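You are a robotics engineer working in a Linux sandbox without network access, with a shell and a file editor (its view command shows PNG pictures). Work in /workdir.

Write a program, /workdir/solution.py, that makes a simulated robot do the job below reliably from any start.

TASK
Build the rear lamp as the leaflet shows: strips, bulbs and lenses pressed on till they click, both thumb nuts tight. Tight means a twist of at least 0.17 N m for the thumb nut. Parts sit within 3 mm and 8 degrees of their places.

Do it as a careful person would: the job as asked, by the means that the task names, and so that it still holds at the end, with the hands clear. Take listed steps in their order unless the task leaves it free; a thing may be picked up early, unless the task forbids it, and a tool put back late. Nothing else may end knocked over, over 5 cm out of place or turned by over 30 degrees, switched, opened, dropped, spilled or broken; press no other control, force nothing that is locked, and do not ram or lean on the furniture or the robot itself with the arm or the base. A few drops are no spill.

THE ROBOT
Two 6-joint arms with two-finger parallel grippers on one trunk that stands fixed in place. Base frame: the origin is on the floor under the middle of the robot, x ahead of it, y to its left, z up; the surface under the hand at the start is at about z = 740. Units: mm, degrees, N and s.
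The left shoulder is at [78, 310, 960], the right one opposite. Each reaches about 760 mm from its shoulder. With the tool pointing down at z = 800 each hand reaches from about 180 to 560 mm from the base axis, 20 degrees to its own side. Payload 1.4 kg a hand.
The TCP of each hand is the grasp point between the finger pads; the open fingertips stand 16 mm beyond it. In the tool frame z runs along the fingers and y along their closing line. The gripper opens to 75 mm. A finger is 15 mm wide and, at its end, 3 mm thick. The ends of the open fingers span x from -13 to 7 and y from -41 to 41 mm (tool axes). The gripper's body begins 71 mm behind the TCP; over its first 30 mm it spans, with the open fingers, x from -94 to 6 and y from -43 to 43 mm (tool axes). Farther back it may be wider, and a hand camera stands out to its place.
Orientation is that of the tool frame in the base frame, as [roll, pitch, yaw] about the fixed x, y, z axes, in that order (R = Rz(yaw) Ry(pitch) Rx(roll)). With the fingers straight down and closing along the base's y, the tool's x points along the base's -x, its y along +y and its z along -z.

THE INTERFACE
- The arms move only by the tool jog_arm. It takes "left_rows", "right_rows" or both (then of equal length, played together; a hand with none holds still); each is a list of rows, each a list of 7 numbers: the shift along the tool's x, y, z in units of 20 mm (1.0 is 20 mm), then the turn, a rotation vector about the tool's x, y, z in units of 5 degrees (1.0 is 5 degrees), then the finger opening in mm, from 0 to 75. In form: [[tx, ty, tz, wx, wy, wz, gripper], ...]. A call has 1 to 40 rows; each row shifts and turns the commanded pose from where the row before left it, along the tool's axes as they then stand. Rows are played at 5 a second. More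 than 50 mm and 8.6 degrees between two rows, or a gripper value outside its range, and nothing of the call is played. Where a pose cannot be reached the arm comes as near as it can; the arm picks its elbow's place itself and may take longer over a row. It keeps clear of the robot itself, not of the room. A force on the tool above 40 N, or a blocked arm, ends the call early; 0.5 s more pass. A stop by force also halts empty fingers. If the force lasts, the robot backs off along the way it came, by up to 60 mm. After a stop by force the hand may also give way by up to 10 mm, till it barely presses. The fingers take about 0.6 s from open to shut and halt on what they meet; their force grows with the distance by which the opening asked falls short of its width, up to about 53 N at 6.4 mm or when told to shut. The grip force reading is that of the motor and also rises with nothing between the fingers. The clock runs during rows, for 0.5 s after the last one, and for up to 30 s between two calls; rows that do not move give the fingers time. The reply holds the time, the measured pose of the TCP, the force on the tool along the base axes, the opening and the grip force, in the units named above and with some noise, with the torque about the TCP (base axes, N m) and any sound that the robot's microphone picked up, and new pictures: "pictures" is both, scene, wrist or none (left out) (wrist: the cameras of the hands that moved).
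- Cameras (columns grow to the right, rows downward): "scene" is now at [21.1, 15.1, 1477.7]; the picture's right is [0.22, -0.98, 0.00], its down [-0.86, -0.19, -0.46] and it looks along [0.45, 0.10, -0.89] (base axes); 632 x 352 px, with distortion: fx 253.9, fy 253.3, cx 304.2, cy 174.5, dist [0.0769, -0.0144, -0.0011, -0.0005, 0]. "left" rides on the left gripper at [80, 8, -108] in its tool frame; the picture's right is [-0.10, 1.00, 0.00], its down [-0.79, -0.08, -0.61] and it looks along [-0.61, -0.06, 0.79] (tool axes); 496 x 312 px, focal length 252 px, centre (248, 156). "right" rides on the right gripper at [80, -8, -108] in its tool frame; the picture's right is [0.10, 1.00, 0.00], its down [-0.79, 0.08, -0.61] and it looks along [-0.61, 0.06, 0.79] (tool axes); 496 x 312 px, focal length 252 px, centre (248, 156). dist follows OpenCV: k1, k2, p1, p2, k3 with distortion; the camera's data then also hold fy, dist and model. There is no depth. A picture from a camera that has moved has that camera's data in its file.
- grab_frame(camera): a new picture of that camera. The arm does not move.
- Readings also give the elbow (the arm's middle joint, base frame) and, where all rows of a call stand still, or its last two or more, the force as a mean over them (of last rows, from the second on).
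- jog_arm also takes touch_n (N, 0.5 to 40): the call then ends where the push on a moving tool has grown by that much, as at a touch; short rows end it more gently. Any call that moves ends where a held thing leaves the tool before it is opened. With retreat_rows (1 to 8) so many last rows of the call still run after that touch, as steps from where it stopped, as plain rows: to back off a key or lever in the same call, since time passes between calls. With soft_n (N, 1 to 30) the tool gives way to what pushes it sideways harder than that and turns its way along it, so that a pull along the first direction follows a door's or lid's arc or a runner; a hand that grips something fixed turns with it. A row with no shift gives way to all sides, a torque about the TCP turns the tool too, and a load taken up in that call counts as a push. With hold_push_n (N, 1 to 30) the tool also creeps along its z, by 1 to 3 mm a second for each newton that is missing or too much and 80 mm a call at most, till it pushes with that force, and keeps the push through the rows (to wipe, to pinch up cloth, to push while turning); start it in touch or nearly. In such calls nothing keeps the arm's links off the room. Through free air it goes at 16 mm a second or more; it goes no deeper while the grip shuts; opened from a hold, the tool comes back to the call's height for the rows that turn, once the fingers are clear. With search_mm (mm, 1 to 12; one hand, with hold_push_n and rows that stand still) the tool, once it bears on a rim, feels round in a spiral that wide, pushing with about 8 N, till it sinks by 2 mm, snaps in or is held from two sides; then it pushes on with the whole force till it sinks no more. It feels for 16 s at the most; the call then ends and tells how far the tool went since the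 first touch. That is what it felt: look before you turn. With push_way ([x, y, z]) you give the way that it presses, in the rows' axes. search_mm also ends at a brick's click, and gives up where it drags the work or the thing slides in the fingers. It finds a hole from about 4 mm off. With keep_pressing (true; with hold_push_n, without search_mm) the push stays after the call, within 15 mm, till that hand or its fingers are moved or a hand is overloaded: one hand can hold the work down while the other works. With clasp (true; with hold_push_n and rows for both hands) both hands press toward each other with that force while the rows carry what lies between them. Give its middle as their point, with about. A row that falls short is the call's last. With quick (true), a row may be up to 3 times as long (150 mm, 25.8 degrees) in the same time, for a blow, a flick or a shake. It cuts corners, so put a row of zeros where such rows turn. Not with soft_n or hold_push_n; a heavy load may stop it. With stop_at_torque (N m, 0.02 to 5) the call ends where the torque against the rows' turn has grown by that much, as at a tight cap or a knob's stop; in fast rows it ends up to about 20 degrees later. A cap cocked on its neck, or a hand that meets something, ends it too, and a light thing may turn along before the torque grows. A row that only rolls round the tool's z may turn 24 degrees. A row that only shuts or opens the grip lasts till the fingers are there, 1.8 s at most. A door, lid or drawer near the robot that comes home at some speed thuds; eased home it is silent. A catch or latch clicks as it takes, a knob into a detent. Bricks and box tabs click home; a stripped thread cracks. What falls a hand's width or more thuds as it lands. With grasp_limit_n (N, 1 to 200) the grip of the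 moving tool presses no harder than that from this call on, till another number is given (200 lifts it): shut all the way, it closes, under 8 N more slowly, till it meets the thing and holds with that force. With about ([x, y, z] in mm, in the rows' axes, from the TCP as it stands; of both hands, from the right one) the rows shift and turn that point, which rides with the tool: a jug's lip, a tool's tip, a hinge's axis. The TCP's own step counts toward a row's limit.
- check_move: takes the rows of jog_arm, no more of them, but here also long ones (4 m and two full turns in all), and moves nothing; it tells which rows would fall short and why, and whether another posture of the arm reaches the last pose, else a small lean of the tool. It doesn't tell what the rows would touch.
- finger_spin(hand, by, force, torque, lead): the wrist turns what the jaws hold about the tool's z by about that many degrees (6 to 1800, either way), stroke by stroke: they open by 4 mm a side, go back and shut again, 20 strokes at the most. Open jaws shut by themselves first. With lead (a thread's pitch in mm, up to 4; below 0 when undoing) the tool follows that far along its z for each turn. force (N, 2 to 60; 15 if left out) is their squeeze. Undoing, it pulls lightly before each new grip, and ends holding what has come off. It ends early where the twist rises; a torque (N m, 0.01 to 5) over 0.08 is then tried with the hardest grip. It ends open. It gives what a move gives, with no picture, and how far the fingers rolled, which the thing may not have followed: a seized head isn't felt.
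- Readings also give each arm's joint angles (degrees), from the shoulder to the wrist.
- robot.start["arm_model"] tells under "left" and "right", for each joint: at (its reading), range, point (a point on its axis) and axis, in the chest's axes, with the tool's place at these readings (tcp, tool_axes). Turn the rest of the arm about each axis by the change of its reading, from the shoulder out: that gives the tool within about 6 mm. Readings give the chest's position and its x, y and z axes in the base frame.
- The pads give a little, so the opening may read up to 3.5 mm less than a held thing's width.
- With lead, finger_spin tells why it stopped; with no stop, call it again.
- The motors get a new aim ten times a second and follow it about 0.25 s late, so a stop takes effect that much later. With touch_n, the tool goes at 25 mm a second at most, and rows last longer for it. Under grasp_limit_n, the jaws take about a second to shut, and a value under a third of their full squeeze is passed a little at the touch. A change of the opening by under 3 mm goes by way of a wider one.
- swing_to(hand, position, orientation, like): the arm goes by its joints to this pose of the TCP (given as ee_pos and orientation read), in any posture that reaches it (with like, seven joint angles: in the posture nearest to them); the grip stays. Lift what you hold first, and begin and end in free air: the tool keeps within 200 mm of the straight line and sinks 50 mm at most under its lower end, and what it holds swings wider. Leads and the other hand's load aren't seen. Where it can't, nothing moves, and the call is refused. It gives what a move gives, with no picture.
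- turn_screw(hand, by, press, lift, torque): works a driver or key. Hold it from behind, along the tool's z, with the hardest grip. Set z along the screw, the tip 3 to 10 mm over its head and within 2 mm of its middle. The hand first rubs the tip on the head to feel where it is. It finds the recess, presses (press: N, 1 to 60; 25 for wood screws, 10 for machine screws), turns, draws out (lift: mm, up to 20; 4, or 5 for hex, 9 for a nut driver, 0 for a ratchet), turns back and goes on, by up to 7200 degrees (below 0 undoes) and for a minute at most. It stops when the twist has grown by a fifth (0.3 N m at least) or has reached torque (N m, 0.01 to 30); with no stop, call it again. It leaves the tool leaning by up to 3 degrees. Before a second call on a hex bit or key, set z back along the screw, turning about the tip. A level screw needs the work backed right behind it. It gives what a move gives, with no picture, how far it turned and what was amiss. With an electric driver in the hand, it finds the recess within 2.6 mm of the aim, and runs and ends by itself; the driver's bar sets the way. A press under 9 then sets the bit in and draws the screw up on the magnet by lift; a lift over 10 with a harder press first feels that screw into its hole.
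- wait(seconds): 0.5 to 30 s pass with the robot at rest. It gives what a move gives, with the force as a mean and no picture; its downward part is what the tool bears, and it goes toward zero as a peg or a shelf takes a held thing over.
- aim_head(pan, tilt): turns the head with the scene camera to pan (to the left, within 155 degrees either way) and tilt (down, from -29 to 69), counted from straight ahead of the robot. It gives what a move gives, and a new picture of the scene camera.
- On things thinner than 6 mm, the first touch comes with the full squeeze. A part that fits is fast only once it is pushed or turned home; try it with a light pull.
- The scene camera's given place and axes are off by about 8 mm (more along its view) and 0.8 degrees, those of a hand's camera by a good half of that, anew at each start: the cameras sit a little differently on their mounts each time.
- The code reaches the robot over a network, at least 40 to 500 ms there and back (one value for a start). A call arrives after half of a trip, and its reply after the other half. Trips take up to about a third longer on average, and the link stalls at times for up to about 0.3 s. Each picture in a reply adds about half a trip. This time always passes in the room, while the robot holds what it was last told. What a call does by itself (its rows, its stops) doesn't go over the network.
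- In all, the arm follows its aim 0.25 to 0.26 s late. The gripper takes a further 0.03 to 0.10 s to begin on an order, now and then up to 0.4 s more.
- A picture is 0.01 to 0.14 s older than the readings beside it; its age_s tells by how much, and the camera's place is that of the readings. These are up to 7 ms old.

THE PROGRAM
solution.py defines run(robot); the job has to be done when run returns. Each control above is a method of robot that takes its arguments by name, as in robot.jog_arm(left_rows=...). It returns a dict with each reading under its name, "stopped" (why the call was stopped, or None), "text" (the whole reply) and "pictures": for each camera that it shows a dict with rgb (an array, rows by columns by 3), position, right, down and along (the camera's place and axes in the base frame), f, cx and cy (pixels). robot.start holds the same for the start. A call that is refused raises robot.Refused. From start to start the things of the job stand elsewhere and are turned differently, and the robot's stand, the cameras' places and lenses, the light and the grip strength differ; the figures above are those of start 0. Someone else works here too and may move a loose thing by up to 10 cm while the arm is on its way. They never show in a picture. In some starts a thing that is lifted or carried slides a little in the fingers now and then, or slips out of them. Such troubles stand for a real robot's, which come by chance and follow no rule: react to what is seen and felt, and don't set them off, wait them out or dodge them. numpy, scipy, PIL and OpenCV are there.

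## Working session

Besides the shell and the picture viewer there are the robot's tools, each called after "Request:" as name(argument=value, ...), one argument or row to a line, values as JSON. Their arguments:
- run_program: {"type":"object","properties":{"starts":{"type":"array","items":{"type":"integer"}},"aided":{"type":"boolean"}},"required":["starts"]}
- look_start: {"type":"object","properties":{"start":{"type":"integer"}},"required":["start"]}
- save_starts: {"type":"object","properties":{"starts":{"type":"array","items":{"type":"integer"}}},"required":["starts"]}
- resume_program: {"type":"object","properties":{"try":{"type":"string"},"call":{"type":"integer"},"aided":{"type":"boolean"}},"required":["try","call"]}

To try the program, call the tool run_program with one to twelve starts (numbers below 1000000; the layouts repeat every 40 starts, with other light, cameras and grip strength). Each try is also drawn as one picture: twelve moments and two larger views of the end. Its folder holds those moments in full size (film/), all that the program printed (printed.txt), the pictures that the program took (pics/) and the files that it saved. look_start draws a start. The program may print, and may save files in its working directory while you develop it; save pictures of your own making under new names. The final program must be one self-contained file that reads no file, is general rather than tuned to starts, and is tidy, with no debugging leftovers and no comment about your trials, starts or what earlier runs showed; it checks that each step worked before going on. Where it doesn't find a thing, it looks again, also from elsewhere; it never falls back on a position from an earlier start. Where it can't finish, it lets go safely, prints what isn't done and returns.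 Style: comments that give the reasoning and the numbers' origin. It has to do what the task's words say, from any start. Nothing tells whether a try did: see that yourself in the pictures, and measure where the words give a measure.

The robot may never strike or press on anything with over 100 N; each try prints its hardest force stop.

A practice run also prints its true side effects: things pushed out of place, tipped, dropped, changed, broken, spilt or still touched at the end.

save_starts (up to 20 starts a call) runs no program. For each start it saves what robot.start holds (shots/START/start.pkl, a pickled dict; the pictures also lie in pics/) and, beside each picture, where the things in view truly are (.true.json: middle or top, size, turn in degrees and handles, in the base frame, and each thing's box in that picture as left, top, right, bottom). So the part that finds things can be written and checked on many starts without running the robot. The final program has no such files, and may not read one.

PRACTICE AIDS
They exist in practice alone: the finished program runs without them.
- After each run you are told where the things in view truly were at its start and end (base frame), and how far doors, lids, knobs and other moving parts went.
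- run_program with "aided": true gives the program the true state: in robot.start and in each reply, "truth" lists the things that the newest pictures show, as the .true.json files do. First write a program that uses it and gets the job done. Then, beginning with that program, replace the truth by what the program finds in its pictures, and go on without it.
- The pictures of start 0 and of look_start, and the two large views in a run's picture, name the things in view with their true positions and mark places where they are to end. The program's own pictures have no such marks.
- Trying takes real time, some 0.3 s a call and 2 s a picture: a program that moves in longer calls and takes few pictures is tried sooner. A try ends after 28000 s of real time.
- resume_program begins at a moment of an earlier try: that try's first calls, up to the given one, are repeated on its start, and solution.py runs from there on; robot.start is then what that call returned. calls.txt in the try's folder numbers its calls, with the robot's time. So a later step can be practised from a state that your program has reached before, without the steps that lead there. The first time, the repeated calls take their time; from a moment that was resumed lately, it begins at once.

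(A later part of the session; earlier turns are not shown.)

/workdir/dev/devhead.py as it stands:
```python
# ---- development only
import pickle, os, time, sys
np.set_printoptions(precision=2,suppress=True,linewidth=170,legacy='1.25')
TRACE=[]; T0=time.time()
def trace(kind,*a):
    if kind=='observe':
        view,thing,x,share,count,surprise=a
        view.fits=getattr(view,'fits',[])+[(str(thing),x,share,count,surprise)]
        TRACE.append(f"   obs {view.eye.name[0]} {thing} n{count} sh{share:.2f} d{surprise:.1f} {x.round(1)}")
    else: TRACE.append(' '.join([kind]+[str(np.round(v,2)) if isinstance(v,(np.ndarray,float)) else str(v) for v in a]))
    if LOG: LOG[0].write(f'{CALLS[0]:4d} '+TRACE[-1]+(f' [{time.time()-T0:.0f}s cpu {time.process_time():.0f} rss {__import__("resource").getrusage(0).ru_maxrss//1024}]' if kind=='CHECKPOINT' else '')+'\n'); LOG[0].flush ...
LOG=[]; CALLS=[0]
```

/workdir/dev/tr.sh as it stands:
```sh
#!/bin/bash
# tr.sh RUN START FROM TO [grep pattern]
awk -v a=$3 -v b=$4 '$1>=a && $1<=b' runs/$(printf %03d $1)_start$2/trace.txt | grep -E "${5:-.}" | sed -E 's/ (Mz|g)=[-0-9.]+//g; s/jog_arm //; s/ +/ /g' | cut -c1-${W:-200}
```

Request:
run_program(
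  starts=[259,299,316,267,243,283,250,245],
  aided=true,
)

```text
start 259: the program ran to its end; ended at 368 s after 123 calls; force stops 0; side effects: none; picture: runs/045_start259/film.png
truly, at the start (base frame, mm): lamp housing middle [485.0, 100.0, 764.0], turned -90.0 degrees; reflector cup middle [782.0, 305.0, 747.0], turned -43.0 degrees; reflector cup middle [614.0, 266.0, 747.0], turned 167.0 degrees; reflector cup middle [619.0, -385.0, 747.0], turned -72.0 degrees; reflector cup middle [556.0, -156.0, 747.0], turned 39.0 degrees; bezel middle [311.0, 131.0, 744.0], turned -96.0 degrees; orange bulb middle [294.0, -192.0, 757.0], turned -117.0 degrees; orange lens middle [615.0, 126.0, 760.0], turned -131.0 degrees; red bulb middle [262.0, 153.0, 757.0], turned 156.0 degrees; red lens middle [658.0, 555.0, 760.0], turned -72.0 degrees; white bulb middle [668.0, -204.0, 757.0], turned 175.0 degrees; clear lens middle [540.0, 474.0, 760.0], turned -45.0 degrees; red bulb middle [628.0, -26.0, 757.0], turned -48.0 degrees; red lens middle [311.0, 370.0, 760.0], turned 172.0 degrees; thumb nut middle [397.0, -2.0, 747.0], turned 176.0 degrees; reflex strip middle [317.0, 531.0, 747.0], turned 90.0 degrees
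truly, at the end (base frame, mm): lamp housing middle [485.0, 100.0, 764.0], turned -90.0 degrees; reflector cup middle [395.0, 423.0, 747.0], turned -94.0 degrees; reflector cup middle [614.0, 266.0, 747.0], turned 167.0 degrees; reflector cup middle [619.0, -385.0, 747.0], turned -72.0 degrees; reflector cup middle [556.0, -156.0, 747.0], turned 39.0 degrees; bezel middle [311.0, 131.0, 744.0], turned -96.0 degrees; orange bulb middle [294.0, -192.0, 757.0], turned -117.0 degrees; orange lens middle [615.0, 126.0, 760.0], turned -131.0 degrees; red bulb middle [262.0, 153.0, 757.0], turned 156.0 degrees; red lens middle [658.0, 555.0, 760.0], turned -72.0 degrees; white bulb middle [668.0, -204.0, 757.0], turned 175.0 degrees; clear lens middle [540.0, 474.0, 760.0], turned -45.0 degrees; red bulb middle [628.0, -26.0, 757.0], turned -48.0 degrees; red lens middle [311.0, 370.0, 760.0], turned 172.0 degrees; thumb nut middle [397.0, -2.0, 747.0], turned 176.0 degrees; reflex strip middle [317.0, 531.0, 747.0], turned 90.0 degrees
layout 19 2.3563915153230766
cup 717.6923361150953
the cup isn't where it was; trying again
got cup

start 299: the program ran to its end; ended at 252 s after 97 calls; force stops 0; side effects: none; picture: runs/045_start299/film.png
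truly, at the start (base frame, mm): lamp housing middle [485.0, 100.0, 764.0], turned -90.0 degrees; reflector cup middle [782.0, 305.0, 747.0], turned -43.0 degrees; reflector cup middle [614.0, 266.0, 747.0], turned 167.0 degrees; reflector cup middle [619.0, -385.0, 747.0], turned -72.0 degrees; reflector cup middle [556.0, -156.0, 747.0], turned 39.0 degrees; bezel middle [311.0, 131.0, 744.0], turned -96.0 degrees; orange bulb middle [294.0, -192.0, 757.0], turned -117.0 degrees; orange lens middle [615.0, 126.0, 760.0], turned -131.0 degrees; red bulb middle [262.0, 153.0, 757.0], turned 156.0 degrees; red lens middle [658.0, 555.0, 760.0], turned -72.0 degrees; white bulb middle [668.0, -204.0, 757.0], turned 175.0 degrees; clear lens middle [540.0, 474.0, 760.0], turned -45.0 degrees; red bulb middle [628.0, -26.0, 757.0], turned -48.0 degrees; red lens middle [311.0, 370.0, 760.0], turned 172.0 degrees; thumb nut middle [397.0, -2.0, 747.0], turned 176.0 degrees; reflex strip middle [317.0, 531.0, 747.0], turned 90.0 degrees
truly, at the end (base frame, mm): lamp housing middle [485.0, 100.0, 764.0], turned -90.0 degrees; reflector cup middle [392.0, 421.0, 747.0], turned -149.0 degrees; reflector cup middle [614.0, 266.0, 747.0], turned 167.0 degrees; reflector cup middle [619.0, -385.0, 747.0], turned -72.0 degrees; reflector cup middle [556.0, -156.0, 747.0], turned 39.0 degrees; bezel middle [311.0, 131.0, 744.0], turned -96.0 degrees; orange bulb middle [294.0, -192.0, 757.0], turned -117.0 degrees; orange lens middle [615.0, 126.0, 760.0], turned -131.0 degrees; red bulb middle [262.0, 153.0, 757.0], turned 156.0 degrees; red lens middle [658.0, 555.0, 760.0], turned -72.0 degrees; white bulb middle [668.0, -204.0, 757.0], turned 175.0 degrees; clear lens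 middle [540.0, 474.0, 760.0], turned -45.0 degrees; red bulb middle [628.0, -26.0, 757.0], turned -48.0 degrees; red lens middle [311.0, 370.0, 760.0], turned 172.0 degrees; thumb nut middle [397.0, -2.0, 747.0], turned 176.0 degrees; reflex strip middle [317.0, 531.0, 747.0], turned 90.0 degrees
layout 19 2.1243327056647447
cup 718.9705076712573
the cup isn't where it was; trying again
got cup

start 316: the program ran to its end; ended at 290 s after 116 calls; force stops 0; side effects: none; picture: runs/045_start316/film.png
truly, at the start (base frame, mm): lamp housing middle [461.0, 247.0, 764.0], turned -92.0 degrees; reflector cup middle [621.0, 399.0, 747.0], turned -156.0 degrees; reflector cup middle [524.0, 531.0, 747.0], turned -31.0 degrees; reflector cup middle [382.0, -197.0, 747.0], turned -108.0 degrees; reflector cup middle [575.0, 92.0, 747.0], turned -42.0 degrees; bezel middle [315.0, 269.0, 744.0], turned -82.0 degrees; orange bulb middle [400.0, -7.0, 757.0], turned 178.0 degrees; orange lens middle [701.0, 676.0, 760.0], turned -73.0 degrees; red bulb middle [622.0, -160.0, 757.0], turned 82.0 degrees; red lens middle [331.0, 716.0, 760.0], turned 154.0 degrees; white bulb middle [543.0, 23.0, 757.0], turned -172.0 degrees; clear lens middle [308.0, 582.0, 760.0], turned -94.0 degrees; red bulb middle [284.0, 26.0, 757.0], turned -88.0 degrees; red lens middle [629.0, 251.0, 760.0], turned -162.0 degrees; thumb nut middle [339.0, -44.0, 747.0], turned -15.0 degrees; reflex strip middle [379.0, 513.0, 747.0], turned 170.0 degrees
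truly, at the end (base frame, mm): lamp housing middle [461.0, 247.0, 764.0], turned -92.0 degrees; reflector cup middle [621.0, 399.0, 747.0], turned -156.0 degrees; reflector cup middle [524.0, 531.0, 747.0], turned -31.0 degrees; reflector cup middle [382.0, -197.0, 747.0], turned -108.0 degrees; reflector cup middle [575.0, 92.0, 747.0], turned -42.0 degrees; bezel middle [315.0, 269.0, 744.0], turned -82.0 degrees; orange bulb middle [400.0, -7.0, 757.0], turned 178.0 degrees; orange lens middle [351.0, 450.0, 760.0], turned -61.0 degrees; red bulb middle [622.0, -160.0, 757.0], turned 82.0 degrees; red lens middle [331.0, 716.0, 760.0], turned 154.0 degrees; white bulb middle [543.0, 23.0, 757.0], turned -172.0 degrees; clear lens middle [308.0, 582.0, 760.0], turned -94.0 degrees; red bulb middle [284.0, 26.0, 757.0], turned -88.0 degrees; red lens middle [629.0, 251.0, 760.0], turned -162.0 degrees; thumb nut middle [339.0, -44.0, 747.0], turned -15.0 degrees; reflex strip middle [379.0, 513.0, 747.0], turned 170.0 degrees
layout 36 9.082446702995556
orange lens 736.0471082950379
the orange lens isn't where it was; trying again
got orange lens

start 267: the program ran to its end; ended at 279 s after 77 calls; force stops 0; side effects: none; picture: runs/045_start267/film.png
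truly, at the start (base frame, mm): lamp housing middle [385.0, 150.0, 764.0], turned -90.0 degrees; reflector cup middle [434.0, 439.0, 747.0], turned -161.0 degrees; reflector cup middle [516.0, 409.0, 747.0], turned -10.0 degrees; reflector cup middle [482.0, -110.0, 747.0], turned 162.0 degrees; reflector cup middle [292.0, -172.0, 747.0], turned -178.0 degrees; bezel middle [200.0, 154.0, 744.0], turned -87.0 degrees; orange bulb middle [282.0, -246.0, 757.0], turned 41.0 degrees; orange lens middle [310.0, 414.0, 760.0], turned 29.0 degrees; red bulb middle [286.0, 68.0, 757.0], turned 97.0 degrees; red lens middle [507.0, 283.0, 760.0], turned -95.0 degrees; white bulb middle [499.0, 25.0, 757.0], turned -31.0 degrees; clear lens middle [216.0, 435.0, 760.0], turned 32.0 degrees; red bulb middle [225.0, -290.0, 757.0], turned -143.0 degrees; red lens middle [359.0, 583.0, 760.0], turned 173.0 degrees; thumb nut middle [578.0, -292.0, 747.0], turned 166.0 degrees; reflex strip middle [222.0, 586.0, 747.0], turned 149.0 degrees
truly, at the end (base frame, mm): lamp housing middle [385.0, 150.0, 764.0], turned -90.0 degrees; reflector cup middle [434.0, 439.0, 747.0], turned -161.0 degrees; reflector cup middle [516.0, 409.0, 747.0], turned -10.0 degrees; reflector cup middle [482.0, -110.0, 747.0], turned 162.0 degrees; reflector cup middle [292.0, -172.0, 747.0], turned -178.0 degrees; bezel middle [239.0, -2.0, 744.0], turned -90.0 degrees; orange bulb middle [282.0, -246.0, 757.0], turned 41.0 degrees; orange lens middle [310.0, 414.0, 760.0], turned 29.0 degrees; red bulb middle [286.0, 68.0, 757.0], turned 97.0 degrees; red lens middle [507.0, 283.0, 760.0], turned -95.0 degrees; white bulb middle [499.0, 25.0, 757.0], turned -31.0 degrees; clear lens middle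 [216.0, 435.0, 760.0], turned 32.0 degrees; red bulb middle [225.0, -290.0, 757.0], turned -143.0 degrees; red lens middle [359.0, 583.0, 760.0], turned 173.0 degrees; thumb nut middle [578.0, -292.0, 747.0], turned 166.0 degrees; reflex strip middle [222.0, 586.0, 747.0], turned 149.0 degrees
layout 27 2.679655442575585
bezel 202.64928840978382
the fingers don't get to the bezel; trying again
got bezel

start 243: the program ran to its end; ended at 209 s after 95 calls; force stops 0; side effects: none; picture: runs/045_start243/film.png
truly, at the start (base frame, mm): lamp housing middle [529.0, 199.0, 764.0], turned 91.0 degrees; reflector cup middle [521.0, 516.0, 747.0], turned -104.0 degrees; reflector cup middle [613.0, 483.0, 747.0], turned -121.0 degrees; reflector cup middle [418.0, -96.0, 747.0], turned -7.0 degrees; reflector cup middle [359.0, -317.0, 747.0], turned 109.0 degrees; bezel middle [315.0, 179.0, 744.0], turned -86.0 degrees; orange bulb middle [627.0, -239.0, 757.0], turned -173.0 degrees; orange lens middle [399.0, 468.0, 760.0], turned 59.0 degrees; red bulb middle [460.0, -30.0, 757.0], turned -178.0 degrees; red lens middle [401.0, 634.0, 760.0], turned 93.0 degrees; white bulb middle [397.0, 97.0, 757.0], turned 38.0 degrees; clear lens middle [412.0, 313.0, 760.0], turned 82.0 degrees; red bulb middle [417.0, 23.0, 757.0], turned 177.0 degrees; red lens middle [609.0, 598.0, 760.0], turned 48.0 degrees; thumb nut middle [517.0, -54.0, 747.0], turned 107.0 degrees; reflex strip middle [300.0, 455.0, 747.0], turned -108.0 degrees
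truly, at the end (base frame, mm): lamp housing middle [529.0, 199.0, 764.0], turned 91.0 degrees; reflector cup middle [521.0, 516.0, 747.0], turned -104.0 degrees; reflector cup middle [613.0, 483.0, 747.0], turned -121.0 degrees; reflector cup middle [418.0, -96.0, 747.0], turned -7.0 degrees; reflector cup middle [359.0, -317.0, 747.0], turned 109.0 degrees; bezel middle [315.0, 179.0, 744.0], turned -86.0 degrees; orange bulb middle [627.0, -239.0, 757.0], turned -173.0 degrees; orange lens middle [399.0, 468.0, 760.0], turned 59.0 degrees; red bulb middle [460.0, -30.0, 757.0], turned -178.0 degrees; red lens middle [401.0, 634.0, 760.0], turned 93.0 degrees; white bulb middle [397.0, 97.0, 757.0], turned 38.0 degrees; clear lens middle [412.0, 313.0, 760.0], turned 82.0 degrees; red bulb middle [417.0, 23.0, 757.0], turned 177.0 degrees; red lens middle [609.0, 598.0, 760.0], turned 48.0 degrees; thumb nut middle [517.0, -54.0, 747.0], turned 107.0 degrees; reflex strip middle [572.0, 100.0, 771.0], turned 91.0 degrees
layout 3 2.808041658271819
the strip isn't where it was; trying again
strips on

start 283: the program ran to its end; ended at 274 s after 134 calls; force stops 0; side effects: none; picture: runs/045_start283/film.png
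truly, at the start (base frame, mm): lamp housing middle [529.0, 199.0, 764.0], turned 91.0 degrees; reflector cup middle [521.0, 516.0, 747.0], turned -104.0 degrees; reflector cup middle [613.0, 483.0, 747.0], turned -121.0 degrees; reflector cup middle [418.0, -96.0, 747.0], turned -7.0 degrees; reflector cup middle [359.0, -317.0, 747.0], turned 109.0 degrees; bezel middle [315.0, 179.0, 744.0], turned -86.0 degrees; orange lens middle [399.0, 468.0, 760.0], turned 59.0 degrees; red bulb middle [460.0, -30.0, 757.0], turned -178.0 degrees; red lens middle [401.0, 634.0, 760.0], turned 93.0 degrees; white bulb middle [397.0, 97.0, 757.0], turned 38.0 degrees; clear lens middle [412.0, 313.0, 760.0], turned 82.0 degrees; red bulb middle [417.0, 23.0, 757.0], turned 177.0 degrees; red lens middle [609.0, 598.0, 760.0], turned 48.0 degrees; thumb nut middle [517.0, -54.0, 747.0], turned 107.0 degrees; reflex strip middle [300.0, 455.0, 747.0], turned -108.0 degrees; reflex strip middle [556.0, -172.0, 747.0], turned 91.0 degrees
truly, at the end (base frame, mm): lamp housing middle [530.0, 199.0, 764.0], turned 91.0 degrees; reflector cup middle [521.0, 516.0, 747.0], turned -104.0 degrees; reflector cup middle [613.0, 483.0, 747.0], turned -121.0 degrees; reflector cup middle [418.0, -96.0, 747.0], turned -7.0 degrees; reflector cup middle [359.0, -317.0, 747.0], turned 109.0 degrees; bezel middle [315.0, 179.0, 744.0], turned -86.0 degrees; orange bulb middle [627.0, -239.0, 757.0], turned -173.0 degrees; orange lens middle [399.0, 468.0, 760.0], turned 59.0 degrees; red bulb middle [460.0, -30.0, 757.0], turned -178.0 degrees; red lens middle [401.0, 634.0, 760.0], turned 93.0 degrees; white bulb middle [397.0, 97.0, 757.0], turned 38.0 degrees; clear lens middle [412.0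, 313.0, 760.0], turned 82.0 degrees; red bulb middle [417.0, 23.0, 757.0], turned 177.0 degrees; red lens middle [609.0, 598.0, 760.0], turned 48.0 degrees; thumb nut middle [517.0, -54.0, 747.0], turned 107.0 degrees; reflex strip middle [569.0, 300.0, 771.0], turned -89.0 degrees
layout 3 5.457666143932847
strips on

start 250: the program ran to its end; ended at 117 s after 39 calls; force stops 0; side effects: none; picture: runs/045_start250/film.png
truly, at the start (base frame, mm): lamp housing middle [433.0, 223.0, 764.0], turned -90.0 degrees; reflector cup middle [579.0, 344.0, 747.0], turned -169.0 degrees; reflector cup middle [525.0, 542.0, 747.0], turned -134.0 degrees; reflector cup middle [247.0, -32.0, 747.0], turned -84.0 degrees; reflector cup middle [387.0, -309.0, 747.0], turned 110.0 degrees; bezel middle [274.0, 206.0, 744.0], turned -94.0 degrees; orange bulb middle [545.0, -109.0, 757.0], turned -119.0 degrees; orange lens middle [429.0, 484.0, 760.0], turned -87.0 degrees; red bulb middle [292.0, 254.0, 757.0], turned -83.0 degrees; red lens middle [263.0, 627.0, 760.0], turned -5.0 degrees; white bulb middle [344.0, 203.0, 757.0], turned -77.0 degrees; clear lens middle [305.0, 521.0, 760.0], turned 125.0 degrees; red bulb middle [321.0, 120.0, 757.0], turned -168.0 degrees; red lens middle [391.0, 675.0, 760.0], turned 84.0 degrees; thumb nut middle [539.0, 183.0, 747.0], turned 109.0 degrees; reflex strip middle [501.0, 653.0, 747.0], turned 72.0 degrees
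truly, at the end (base frame, mm): lamp housing middle [433.0, 223.0, 764.0], turned -90.0 degrees; reflector cup middle [579.0, 344.0, 747.0], turned -169.0 degrees; reflector cup middle [525.0, 542.0, 747.0], turned -134.0 degrees; reflector cup middle [247.0, -32.0, 747.0], turned -84.0 degrees; reflector cup middle [387.0, -309.0, 747.0], turned 110.0 degrees; bezel middle [274.0, 206.0, 744.0], turned -94.0 degrees; orange bulb middle [545.0, -109.0, 757.0], turned -119.0 degrees; orange lens middle [429.0, 484.0, 760.0], turned -87.0 degrees; red bulb middle [292.0, 254.0, 757.0], turned -83.0 degrees; red lens middle [263.0, 627.0, 760.0], turned -5.0 degrees; white bulb middle [345.0, 257.0, 757.0], turned -77.0 degrees; clear lens middle [305.0, 521.0, 760.0], turned 125.0 degrees; red bulb middle [321.0, 120.0, 757.0], turned -168.0 degrees; red lens middle [391.0, 675.0, 760.0], turned 84.0 degrees; thumb nut middle [539.0, 183.0, 747.0], turned 109.0 degrees; reflex strip middle [501.0, 653.0, 747.0], turned 72.0 degrees
layout 10 2.2528679585260183
GAVE UP the white bulb isn't where it was

start 245: the program ran to its end; ended at 156 s after 55 calls; force stops 0; side effects: none; picture: runs/045_start245/film.png
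truly, at the start (base frame, mm): lamp housing middle [365.0, 282.0, 764.0], turned -95.0 degrees; reflector cup middle [502.0, 470.0, 747.0], turned -5.0 degrees; reflector cup middle [492.0, 546.0, 747.0], turned -21.0 degrees; reflector cup middle [251.0, -131.0, 747.0], turned 127.0 degrees; reflector cup middle [470.0, -150.0, 747.0], turned -121.0 degrees; bezel middle [223.0, 297.0, 744.0], turned -95.0 degrees; orange bulb middle [553.0, 231.0, 757.0], turned 63.0 degrees; orange lens middle [394.0, 595.0, 760.0], turned 167.0 degrees; red bulb middle [544.0, 368.0, 757.0], turned -79.0 degrees; red lens middle [227.0, 538.0, 760.0], turned -4.0 degrees; white bulb middle [449.0, -19.0, 757.0], turned -135.0 degrees; clear lens middle [480.0, 709.0, 760.0], turned 129.0 degrees; red bulb middle [360.0, -143.0, 757.0], turned 180.0 degrees; red lens middle [279.0, 666.0, 760.0], turned 8.0 degrees; thumb nut middle [592.0, 97.0, 747.0], turned 165.0 degrees; reflex strip middle [267.0, 775.0, 747.0], turned 42.0 degrees
truly, at the end (base frame, mm): lamp housing middle [365.0, 282.0, 764.0], turned -95.0 degrees; reflector cup middle [502.0, 470.0, 747.0], turned -5.0 degrees; reflector cup middle [492.0, 546.0, 747.0], turned -21.0 degrees; reflector cup middle [251.0, -131.0, 747.0], turned 127.0 degrees; reflector cup middle [470.0, -150.0, 747.0], turned -121.0 degrees; bezel middle [223.0, 297.0, 744.0], turned -95.0 degrees; orange bulb middle [553.0, 231.0, 757.0], turned 63.0 degrees; orange lens middle [394.0, 595.0, 760.0], turned 167.0 degrees; red bulb middle [544.0, 368.0, 757.0], turned -79.0 degrees; red lens middle [227.0, 538.0, 760.0], turned -4.0 degrees; white bulb middle [321.0, 554.0, 757.0], turned -46.0 degrees; clear lens middle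 [480.0, 709.0, 760.0], turned 129.0 degrees; red bulb middle [360.0, -143.0, 757.0], turned 180.0 degrees; red lens middle [279.0, 666.0, 760.0], turned 8.0 degrees; thumb nut middle [592.0, 97.0, 747.0], turned 165.0 degrees; reflex strip middle [267.0, 775.0, 747.0], turned 42.0 degrees
layout 5 2.9306284738794472
GAVE UP the left arm was stopped on its way
```

```bash
cd /workdir; wc -l src/*; W=250 dev/tr.sh 45 245 35 55; cat dev/build.py; cat exp/base.py
```

```text
    11 src/00_head.py
   163 src/10_geometry.py
    95 src/20_shapes.py
   254 src/25_parts.py
   187 src/30_vision.py
   150 src/40_filter.py
   310 src/50_world.py
   118 src/55_room.py
   176 src/60_arm.py
   302 src/65_planning.py
   386 src/70_handling.py
   108 src/72_nuts.py
   196 src/75_search.py
   147 src/80_job.py
  2603 total
 35 r 11 t=109.7 p=[305.8, -299.1, 1186.6] F=[0.2, -1.3, 2.0] o=15.0
 36 l 26 t=115.8 p=[424.3, -9.8, 839.9] F=[-0.4, 0.7, -0.2] o=31.0
 36 obs l housing n0 sh0.00 d0.0 [0. 0. 0. 0. 0. 0.]
 36 recognise bulb white [452.3 -25.62] 0.99 0.91
 36 obs l white bulb n34 sh0.91 d2.1 [ 1. -2.2 1.9 -0.4 -0.2 0.4]
 36 recognise rack None [380.37 -32.8 ] 0.42 0.73
 36 obs l rack n111 sh0.68 d1.1 [0.1 0.3 0.2 0. 0. 0.1]
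 37 l 3 t=117.3 p=[433.4, -21.4, 809.6] F=[-2.2, 0.9, -0.2] o=31.0
 37 obs l housing n0 sh0.00 d0.0 [0. 0. 0. 0. 0. 0.]
 37 recognise bulb white [446.05 -21.31] 0.96 0.76
 37 obs l white bulb n34 sh0.71 d3.8 [-0.8 -1.9 1.3 -0.4 0.1 -0.2]
 37 recognise rack None [381.62 -28.6 ] 0.39 0.68
 37 obs l rack n118 sh0.70 d1.3 [ 0.3 0.4 0.3 0.1 -0. -0.1]
 38 l 6 t=119.5 p=[440.1, -29.2, 787.6] F=[-2.25, 2.04, 1.23] o=31.0
 38 at grip [ 1.78 0.73 -1.6 -0.06 -0.21 -0.02]
 39 l 2 {'grasp_limit_n': 40} t=121.2 p=[440.9, -30.6, 787.6] F=[-1.03, 1.22, 1.12] o=16.8
 40 l 2 t=122.3 p=[440.7, -30.4, 798.4] F=[-0.7, 0.7, -1.6] o=16.8
 41 l 2 t=123.5 p=[435.6, -27.0, 821.3] F=[4.2, -3.0, -3.2] o=16.8
 42 l 14 t=130.8 p=[250.4, -6.3, 800.4] F=[1.9, -0.9, -1.1] o=16.8 left hand out of reach, approached as far as the arm can: row 13 (row 13: the arm would meet the robot's body; short by 15.0 mm and 8.0 degrees)
 43 wait l 0 {'seconds': 0.6} t=132.1 p=[250.4, -6.2, 800.3] F=[0.53, -1.47, -0.78] o=16.8
 44 l 4 t=133.6 p=[259.6, -18.7, 825.2] F=[0.3, 0.3, -0.3] o=16.8
 45 l 28 t=141.2 p=[308.6, 564.1, 806.8] F=[-0.5, 0.6, 1.6] o=16.8
 45 obs l housing n19 sh0.84 d0.9 [-1. 0.1 -0.5 0. 0.2 -0.1]
 45 obs l white bulb n34 sh0.74 d0.6 [-0.1 -0. 0.3 -0.1 -0. -0. ]
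 46 l 2 t=142.5 p=[307.4, 563.8, 792.1] F=[-0.7, 0.1, 0.5] o=16.8
 47 l 5 t=144.2 p=[306.9, 564.6, 788.9] F=[0.24, -0.35, 1.18] o=16.8
 47 lower 4 [-1.01 -0.24 4.16 0.01 0.27 -0.05] 1.18
 48 l 5 t=145.9 p=[307.1, 564.6, 785.4] F=[-0.78, -0.67, 1.3] o=16.8
 48 lower 1 [-1.04 -0.4 0.71 0.01 0.27 -0.05] 1.3
 49 l 5 t=147.6 p=[308.4, 566.7, 784.2] F=[-0.74, -0.97, 4.95] o=16.8
 49 lower -2 [ 1.28 -1.97 -0.58 -0.35 -0.07 -0.05] 4.95
 50 l 2 t=148.7 p=[309.6, 566.5, 784.9] F=[-0.7, -1.7, 2.0] o=16.8
 51 l 3 t=150.2 p=[309.4, 566.2, 784.7] F=[-1.34, -1.25, 1.01] o=24.8
 52 l 3 t=151.6 p=[303.1, 558.2, 801.4] F=[0.8, 2.2, -1.2] o=24.8
 53 l 3 t=152.9 p=[292.0, 547.1, 827.4] F=[0.4, 1.0, -0.7] o=24.8
 53 obs l housing n35 sh0.55 d3.1 [ 0.6 -2.2 -1.7 -0.4 -0.1 -0. ]
 53 obs l white bulb n25 sh0.88 d0.9 [-0.8 0.8 0.6 -0.1 -0.1 -0.1]
 54 l 8 t=155.4 p=[55.1, 540.4, 980.4] F=[-0.1, 2.6, 0.5] o=24.8
 55 r 1 t=156.3 p=[306.7, -299.0, 1186.0] F=[-0.9, -0.3, -0.1] o=15.0
import sys,glob
parts=[open(f).read() for f in sorted(glob.glob('/workdir/src/[0-9]*.py'))]
extra=[open(f'/workdir/{f}').read() for f in ['dev/devhead.py','dev/devtail.py']+[a for a in sys.argv[1:] if a.endswith('.py')]]
sets='\n'.join(a for a in sys.argv[1:] if '=' in a)
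src=''.join(parts)+'\n'+'\n'.join(extra)+'\n'+sets+'\n'
compile(src,'solution.py','exec'); open('/workdir/solution.py','w').write(src); print('built',src.count('\n'))
def getjob(robot):
    robot=Logged(robot)
    if 'RESUME' in globals():
        job=restore(RESUME,Link(robot)); upgrade(job)
    else: job=Job(robot)
    if 'ONLY' in globals(): job.steps=[STEPS[i] for i in ONLY]
    return job
def upgrade(job):
    on=[t for t in job.world.things if t.on is job.world.housing]
    job.link.caught=sum(KINDS[t.kind].clicks for t in on)
    if not hasattr(job,'tight'):
        job.tight=set(); job.steps=list(STEPS)[len(on):]
        for t in job.world.things: t.misses=[]; t.shape=SHAPES[t.kind,t.colour]
SEATS=STEPS
```

```bash
cd /workdir; cat src/00_head.py src/55_room.py src/60_arm.py; W=250 dev/tr.sh 45 245 55 75; cat runs/045_start245/printed.txt | tail -20
```

```text
"""Builds the rear lamp: strips, reflector cups, bulbs, lenses, bezel, thumb nuts.

Lengths are in mm, angles in degrees, forces in N; a pose is a 4 x 4 matrix.
"""
from contextlib import contextmanager, suppress
from functools import lru_cache
from itertools import islice, product

import cv2
import numpy as np



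# ---------------------------------------------------------------- keeping clear

def depth(points, frames, solids):
    """Distance from each point to each solid, which stands in its own frame: (solid, point)."""
    local = (points - frames[:, None, :3, 3]) @ frames[:, :3, :3] - solids[:, None, :3]
    out = abs(local) - solids[:, None, 3:6]
    flat = norm(np.maximum(out[..., :2], 0), axis=2) + np.minimum(out[..., :2].max(2), 0)
    side = np.maximum(flat - solids[:, 6:7], solids[:, 7:8] - flat)
    return np.hypot(np.maximum(side, 0), np.maximum(out[..., 2], 0)) + np.minimum(np.maximum(side, out[..., 2]), 0)


def balls(points, radius):
    return np.c_[points, np.full(len(points), radius)]


@lru_cache
def gripper_balls(opening):
    """Balls that cover the fingers, the gripper's body, the wrist and the camera (tool frame)."""
    finger = []
    for z, far, thickness in ((16, -4.4, 2.6), (9, -10.6, 3.8), (1.5, -17.3, 5.1), (-12, -29.6, 7.4),
                              (-25, -41.5, 13), (-40, -52, 19)):
        finger += [(x, opening / 2 + y, z) for x in (6.5, 0, far / 2) for y in (0, thickness)]
        finger.append((far, opening / 2 + 1, z))
    side = np.vstack([balls(finger, 0), balls(grid((-48, -27, -6), [opening / 2 + 13], [-64]), 16),
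                      balls(grid((-78, -44, -10), (12, 36), [-87]), 20)])
    return np.vstack([side, side * (1, -1, 1, 1), balls([(-44, 0, -120), (-44, 0, -160)], 40),
                      balls([(25, 0, -104), (55, 0, -112)], 16), balls(grid([87], (-18, 0, 18), [-118]), 12),
                      balls(grid([70], (-12, 12), [-124]), 18)])


def link_balls(frames):
    """Balls that cover forearm and upper arm."""
    shoulder_joint, elbow, wrist, centre = (f[:3, 3] for f in frames[:4])
    return balls([centre, *np.linspace(wrist, elbow, 6), *np.linspace(elbow, shoulder_joint, 6)[1:3]], 52)


def guard_room(sign, q):
    """How far the robot is from refusing these joint readings for being too near to itself.

    It keeps balls around hand and forearm off its plate and the arm's foot. Their sizes are
    fitted to the answers of check_move. The fit errs by up to 9 mm, so the last 10 count half;
    in a move the robot keeps about 3 mm more.
    """
    frames = chain(sign, q)
    hand = np.array([(-14, 28, -31, 43), (-14, -28, -31, 43), (-57, 42, -81, 47), (-57, -42, -81, 47),
                     (80, 0, -137, 24), (-51, 0, -134, 41)], float)
    points = np.vstack([put(frames[4], hand[:, :3]), link_balls(frames)[:7, :3]])
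    solids = np.array([solid(825, 867, (148, 419)), solid(880, 1001, radius=47, at=shoulder(sign)[:2])])
    plate, foot = depth(points, np.tile(np.eye(4), (2, 1, 1)), solids) - [*hand[:, 3], 67, *[32] * 6]
    least = min(plate.min(), foot[:len(hand)].min())
    return max(least / 2, least - 5) - 3


def skin(thing):
    """Points on a thing's outside, in its own frame."""
    return np.vstack([circle(radius, z + h * side, 8, (x, y)) if radius else
                      grid(x + a * np.linspace(-1, 1, 5), (y - b, y + b), [z + h * side])
                      for x, y, z, a, b, h, radius, _ in thing.shape.solids for side in (-1, 1)])


def solids_of(things):
    """The solids of some things and their frames, as depth() takes them."""
    placed = [(thing.pose, s) for thing in things for s in thing.shape.solids]
    return np.reshape([frame for frame, _ in placed], (-1, 4, 4)), np.reshape([s for _, s in placed], (-1, 8))


class Room:
    """The obstacles for one arm, as things stand."""

    def __init__(self, world, arm, but=(), alone=False):
        self.arm = arm
        placed = [(thing.pose, s) for thing in sorted(world.things, key=lambda t: t is not world.table)
                  if thing.on is not arm and thing not in but for s in thing.shape.solids]
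        placed.append((np.eye(4), solid(TABLE + 60, 867, (110, 300))))      # what bears the plate
        placed.append((np.eye(4), solid(TABLE, 1500, radius=60)))       # the head's mast
        for x, y, z, r in arm.other.balls(arm.other.aim(arm.other.home) if alone else arm.other.q):
            if r > 20:
                placed.append((np.eye(4), solid(z - r, z + r, radius=r + 10, at=(x, y))))
        self.frames, self.solids = (np.array(column) for column in zip(*placed))
        self.foot = np.eye(4)[None], np.array([solid(TABLE, 1010, radius=62, at=shoulder(arm.sign)[:2])])
        self.plate = np.eye(4)[None], np.array([solid(825, 890, PLATE.max(0)[:2])])

    def clearance(self, q, opening=None, empty=False):
        """The least distance from the arm at these joint readings, with its load, to anything."""
        body = self.arm.balls(q, opening, empty)
        hand, thin = body[9:], body[body[:, 3] == 0]    # the robot's own guard knows nothing of a load
        return min((depth(body[:, :3], self.frames, self.solids) - body[:, 3]).min(),
                   (depth(hand[:, :3], *self.foot) - hand[:, 3]).min(),
                   depth(thin[:, :3], *self.plate).min(), guard_room(self.arm.sign, q))

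    def lifted(self, T, height, pull):
        """Joint readings for a pose raised to a height, and drawn in by pull or as far as need be."""
        inwards = along(heading(shoulder(self.arm.sign) - T[:3, 3]))
        return self.arm.aim(self.arm.near(shifted(T, inwards * pull + UP * max(height - T[2, 3], 0))))

    def route(self, goal, opening, margin=18):
        """Joint readings that lead to the goal: straight if that is clear, else over the top."""
        arm, best = self.arm, (-np.inf, None)
        start = arm.q
        margin = min(margin, *(self.clearance(q, opening) - 2 for q in (start, goal)))
        detours = [None] + [(h, pull) for pull in (0, 70, -70, 160) for h in (830, 860, 900, 950, 1020, 1100)]
        for detour in detours:
            vias = [self.lifted(arm.true(q), *detour) for q in (start, goal)] if detour else []
            stops = [start, *vias, goal]
            path = [q for a, b in zip(stops, stops[1:]) for q in between(arm.sign, a, b, 15, 5)]
            least = np.inf
            for q in path:
                least = min(least, self.clearance(q, opening))
                if least < best[0]:
                    break
            if least >= margin:
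                return stops[1:]
            best = max(best, (least, stops[1:]), key=lambda b: b[0])
        if best[0] < min(margin, 4):
            raise Trouble("no clear way for the arm")
        return best[1]


# ---------------------------------------------------------------- the arms

class Trouble(Exception):
    """A step didn't work out."""


def between(sign, a, b, mm, degrees):
    """Joint angles from a (left out) to b, so that the tool moves by no more than this each time."""
    count = 1
    while True:
        path = np.linspace(a, b, count + 1)
        poses = [forward(sign, q) for q in path]
        steps = np.array([gap(A, B) for A, B in zip(poses, poses[1:])])
        over = max(norm(steps[:, :3], axis=1).max() / mm, norm(steps[:, 3:], axis=1).max() / degrees)
        if over <= 1:
            return list(path[1:])
        count = max(count + 1, int(count * over))


class Link:
    """The robot and its latest reply."""

    def __init__(self, robot):
        self.robot, self.reply = robot, robot.start
        self.caught = 0     # how many parts sit in their catches, by the clicks and pops heard

    def call(self, name, **arguments):
        try:
            self.reply = getattr(self.robot, name)(**arguments)
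        except self.robot.Refused as refusal:
            raise Trouble(f"the robot refused a call: {refusal}") from refusal
        self.caught += self.reply["text"].count("snap") - self.reply["text"].count("pop")
        return self.reply


class Arm(Hand):
    """Moves one arm. Poses are true ones; joint angles are as they read."""

    def __init__(self, name, link, world):
        super().__init__(name)
        self.link, self.world = link, world
        self.other = self.held = None
        self.home = self.polar(85, 220, 980) if self.sign > 0 else self.polar(0, 260, 1190, 0, 60)
        self.recoiling = False
        self.asked = 75.            # the opening last asked for
        self.sent = self.last_look = self.q     # sent: the joint readings last commanded
        world.filter.add(self, self.SIGMAS)

    def reading(self, what):
        return self.link.reply[f"{self.name}_{what}"]

    @property
    def q(self):
        roll, pitch, yaw = self.reading("orientation")
        return joints(self.sign, pose(self.reading("ee_pos"),
                                      rot((0, 0, yaw)) @ rot((0, pitch, 0)) @ rot((roll, 0, 0))))

    @property
    def pose(self):
        return self.true(self.q)

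    @property
    def opening(self):
        return self.reading("opening")

    @property
    def push(self):
        """How hard the tool bears down; to be read after rows that stand still."""
        return self.link.reply.get(f"{self.name}_mean force", self.reading("force"))[2]

    def polar(self, azimuth, radius, z, turn=0, tilt=0):
        """A tool pose given from the arm's foot."""
        return tool_pose((*(shoulder(self.sign) + radius * along(azimuth))[:2], z), azimuth + turn, tilt)

    def near(self, T):
        """A pose, drawn in towards the arm's foot or pushed out as far as is needed to reach it."""
        inwards = along(heading(shoulder(self.sign) - T[:3, 3]))
        for by in sorted(range(-200, 200, 4), key=abs):
            moved = shifted(T, by * inwards)
            if self.slack(moved) > 1 and guard_room(self.sign, self.aim(moved)) > 1.5:
                return moved
        return T

    def balls(self, q, opening=None, empty=False):
        """Balls that cover the arm and what it holds."""
        hand = gripper_balls(self.opening if opening is None else opening)
        if self.held and not empty:
            hand = np.vstack([hand, balls(put(self.held.T, skin(self.held)), 0)])
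        T = self.true(q)
        return np.vstack([link_balls(chain(self.sign, joints(self.sign, T))), balls(put(T, hand[:, :3]), hand[:, 3])])

    def play(self, path, opening=None, still=0, look=False, touching=False, **how):
        """Moves through joint readings, a row each. Returns whether nothing cut that short."""
        self.asked = self.asked if opening is None else float(np.clip(opening, 0, 75))
        stops = [self.sent]
        for q in path:
            stops += between(self.sign, stops[-1], q, 49, 8.4)      # the most that a row may take
        poses = [forward(self.sign, q) for q in stops]
        steps = [gap(A, B) for A, B in zip(poses, poses[1:])] + [np.zeros(6)] * max(still, look)
        rows = [[*map(float, x / (20, 20, 20, 5, 5, 5)), self.asked] for x in steps]
        for first in range(0, len(rows), 40):
            shown = {"pictures": "wrist"} if look and first + 40 >= len(rows) else {}
            reply = self.link.call("jog_arm", **{f"{self.name}_rows": rows[first:first + 40]}, **shown, **how)
            cut_short = reply["stopped"] or "out of reach" in reply["text"]
            if cut_short:
                self.sent = self.q
            if self.held and not self.asked:
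                self.check_grip(cut_short)
            if cut_short:
                return False
        self.sent = stops[-1]
        if joint_room(self.q) < -11 < joint_room(self.sent) - 8 and not self.recoiling:
            self.recoil()
        if path and not touching:
            # Rows are relative, and the command can't be read. In free air the tool rests
            # within about 1 mm of it, so the readings keep its estimate from drifting.
            off = norm(gap(poses[-1], forward(self.sign, self.q))[:3])
            self.sent = self.sent + (self.q - self.sent) * np.clip(off / 3 - .3, .3, .9)
        return True

    def recoil(self):
        """Near full stretch the elbow may flap straight, and the hand swing. That ends once the hand is drawn in."""
        self.recoiling, T = True, raised(self.true(self.sent), 12)
        try:
            self.play([self.aim(T), self.aim(shifted(T, 30 * (UP + along(heading(shoulder(self.sign) - T[:3, 3])))))], still=3)
        finally:
            self.recoiling = False
        raise Trouble(f"the {self.name} arm swings")

    def check_grip(self, wait):
        """Notices a part that has slipped out: the fingers have shut further."""
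        if wait:
            self.link.call("wait", seconds=.6)
        if self.opening < KINDS[self.held.kind].width - 6:
            part, self.sent = self.held, self.q
            self.world.lose(part)
            self.held = None
            raise Trouble(f"the {part} slipped out of the fingers")

    def line(self, T, opening=None, mm=20, degrees=6, **how):
        """Moves the tool straight to a pose."""
        start = self.true(self.sent)
        x = gap(start, T)
        count = int(max(norm(x[:3]) / mm, norm(x[3:]) / degrees)) + 1
        return self.play([self.aim(start @ step(x * (i + 1) / count)) for i in range(count)], opening, **how)

    def travel(self, T, opening=None, look=False):
        """Moves to a pose through free air."""
        wide = self.opening if self.held or opening is None else max(opening, self.opening)
        stops = [self.sent, *Room(self.world, self).route(self.aim(T), wide)]
        mm = 30 if self.held else 45
        path = [q for a, b in zip(stops, stops[1:]) for q in between(self.sign, a, b, mm, 8)]
        if not self.play(path, opening, look=look):
            raise Trouble(f"the {self.name} arm was stopped on its way")

    def view(self):
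        """The picture of the latest reply, or a new one."""
        if self.name not in self.link.reply["pictures"]:
            self.play([], look=True)
        view = View(self.link.reply["pictures"][self.name])
        view.joints, view.opening = self.q, self.opening
        fingers = finger_shape(view.opening, self.mount[:3, 3])
        view.inner = np.pad(view.free[2:-2, 2:-2], 2)   # the fingers hide nothing that lies between them
        view.paint(view.free, [put(inv(self.mount), lump) for lump in fingers.lumps], 0, 2)
        view.paint(view.inner, [put(inv(self.mount), fingers.lumps[-1])], 0, 2)
        other = [PLATE_HIDES, *arm_lumps(self.other.sign, self.other.q)]
        view.paint(view.free, [put(inv(self.camera(view)), lump) for lump in other], 0, 4)
        # The play of a joint is new once it has moved by a few degrees.
        keep = .95 * np.exp(-abs(view.joints - self.last_look) / 4)
        self.world.filter.fade(self.slots[15:], self.PLAY, keep)
        self.error[15:] *= keep
        self.last_look = view.joints
        self.world.develop(view, self)
        return view
 55 r 1 t=156.3 p=[306.7, -299.0, 1186.0] F=[-0.9, -0.3, -0.1] o=15.0
layout 5 2.9306284738794472
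GAVE UP the left arm was stopped on its way
```

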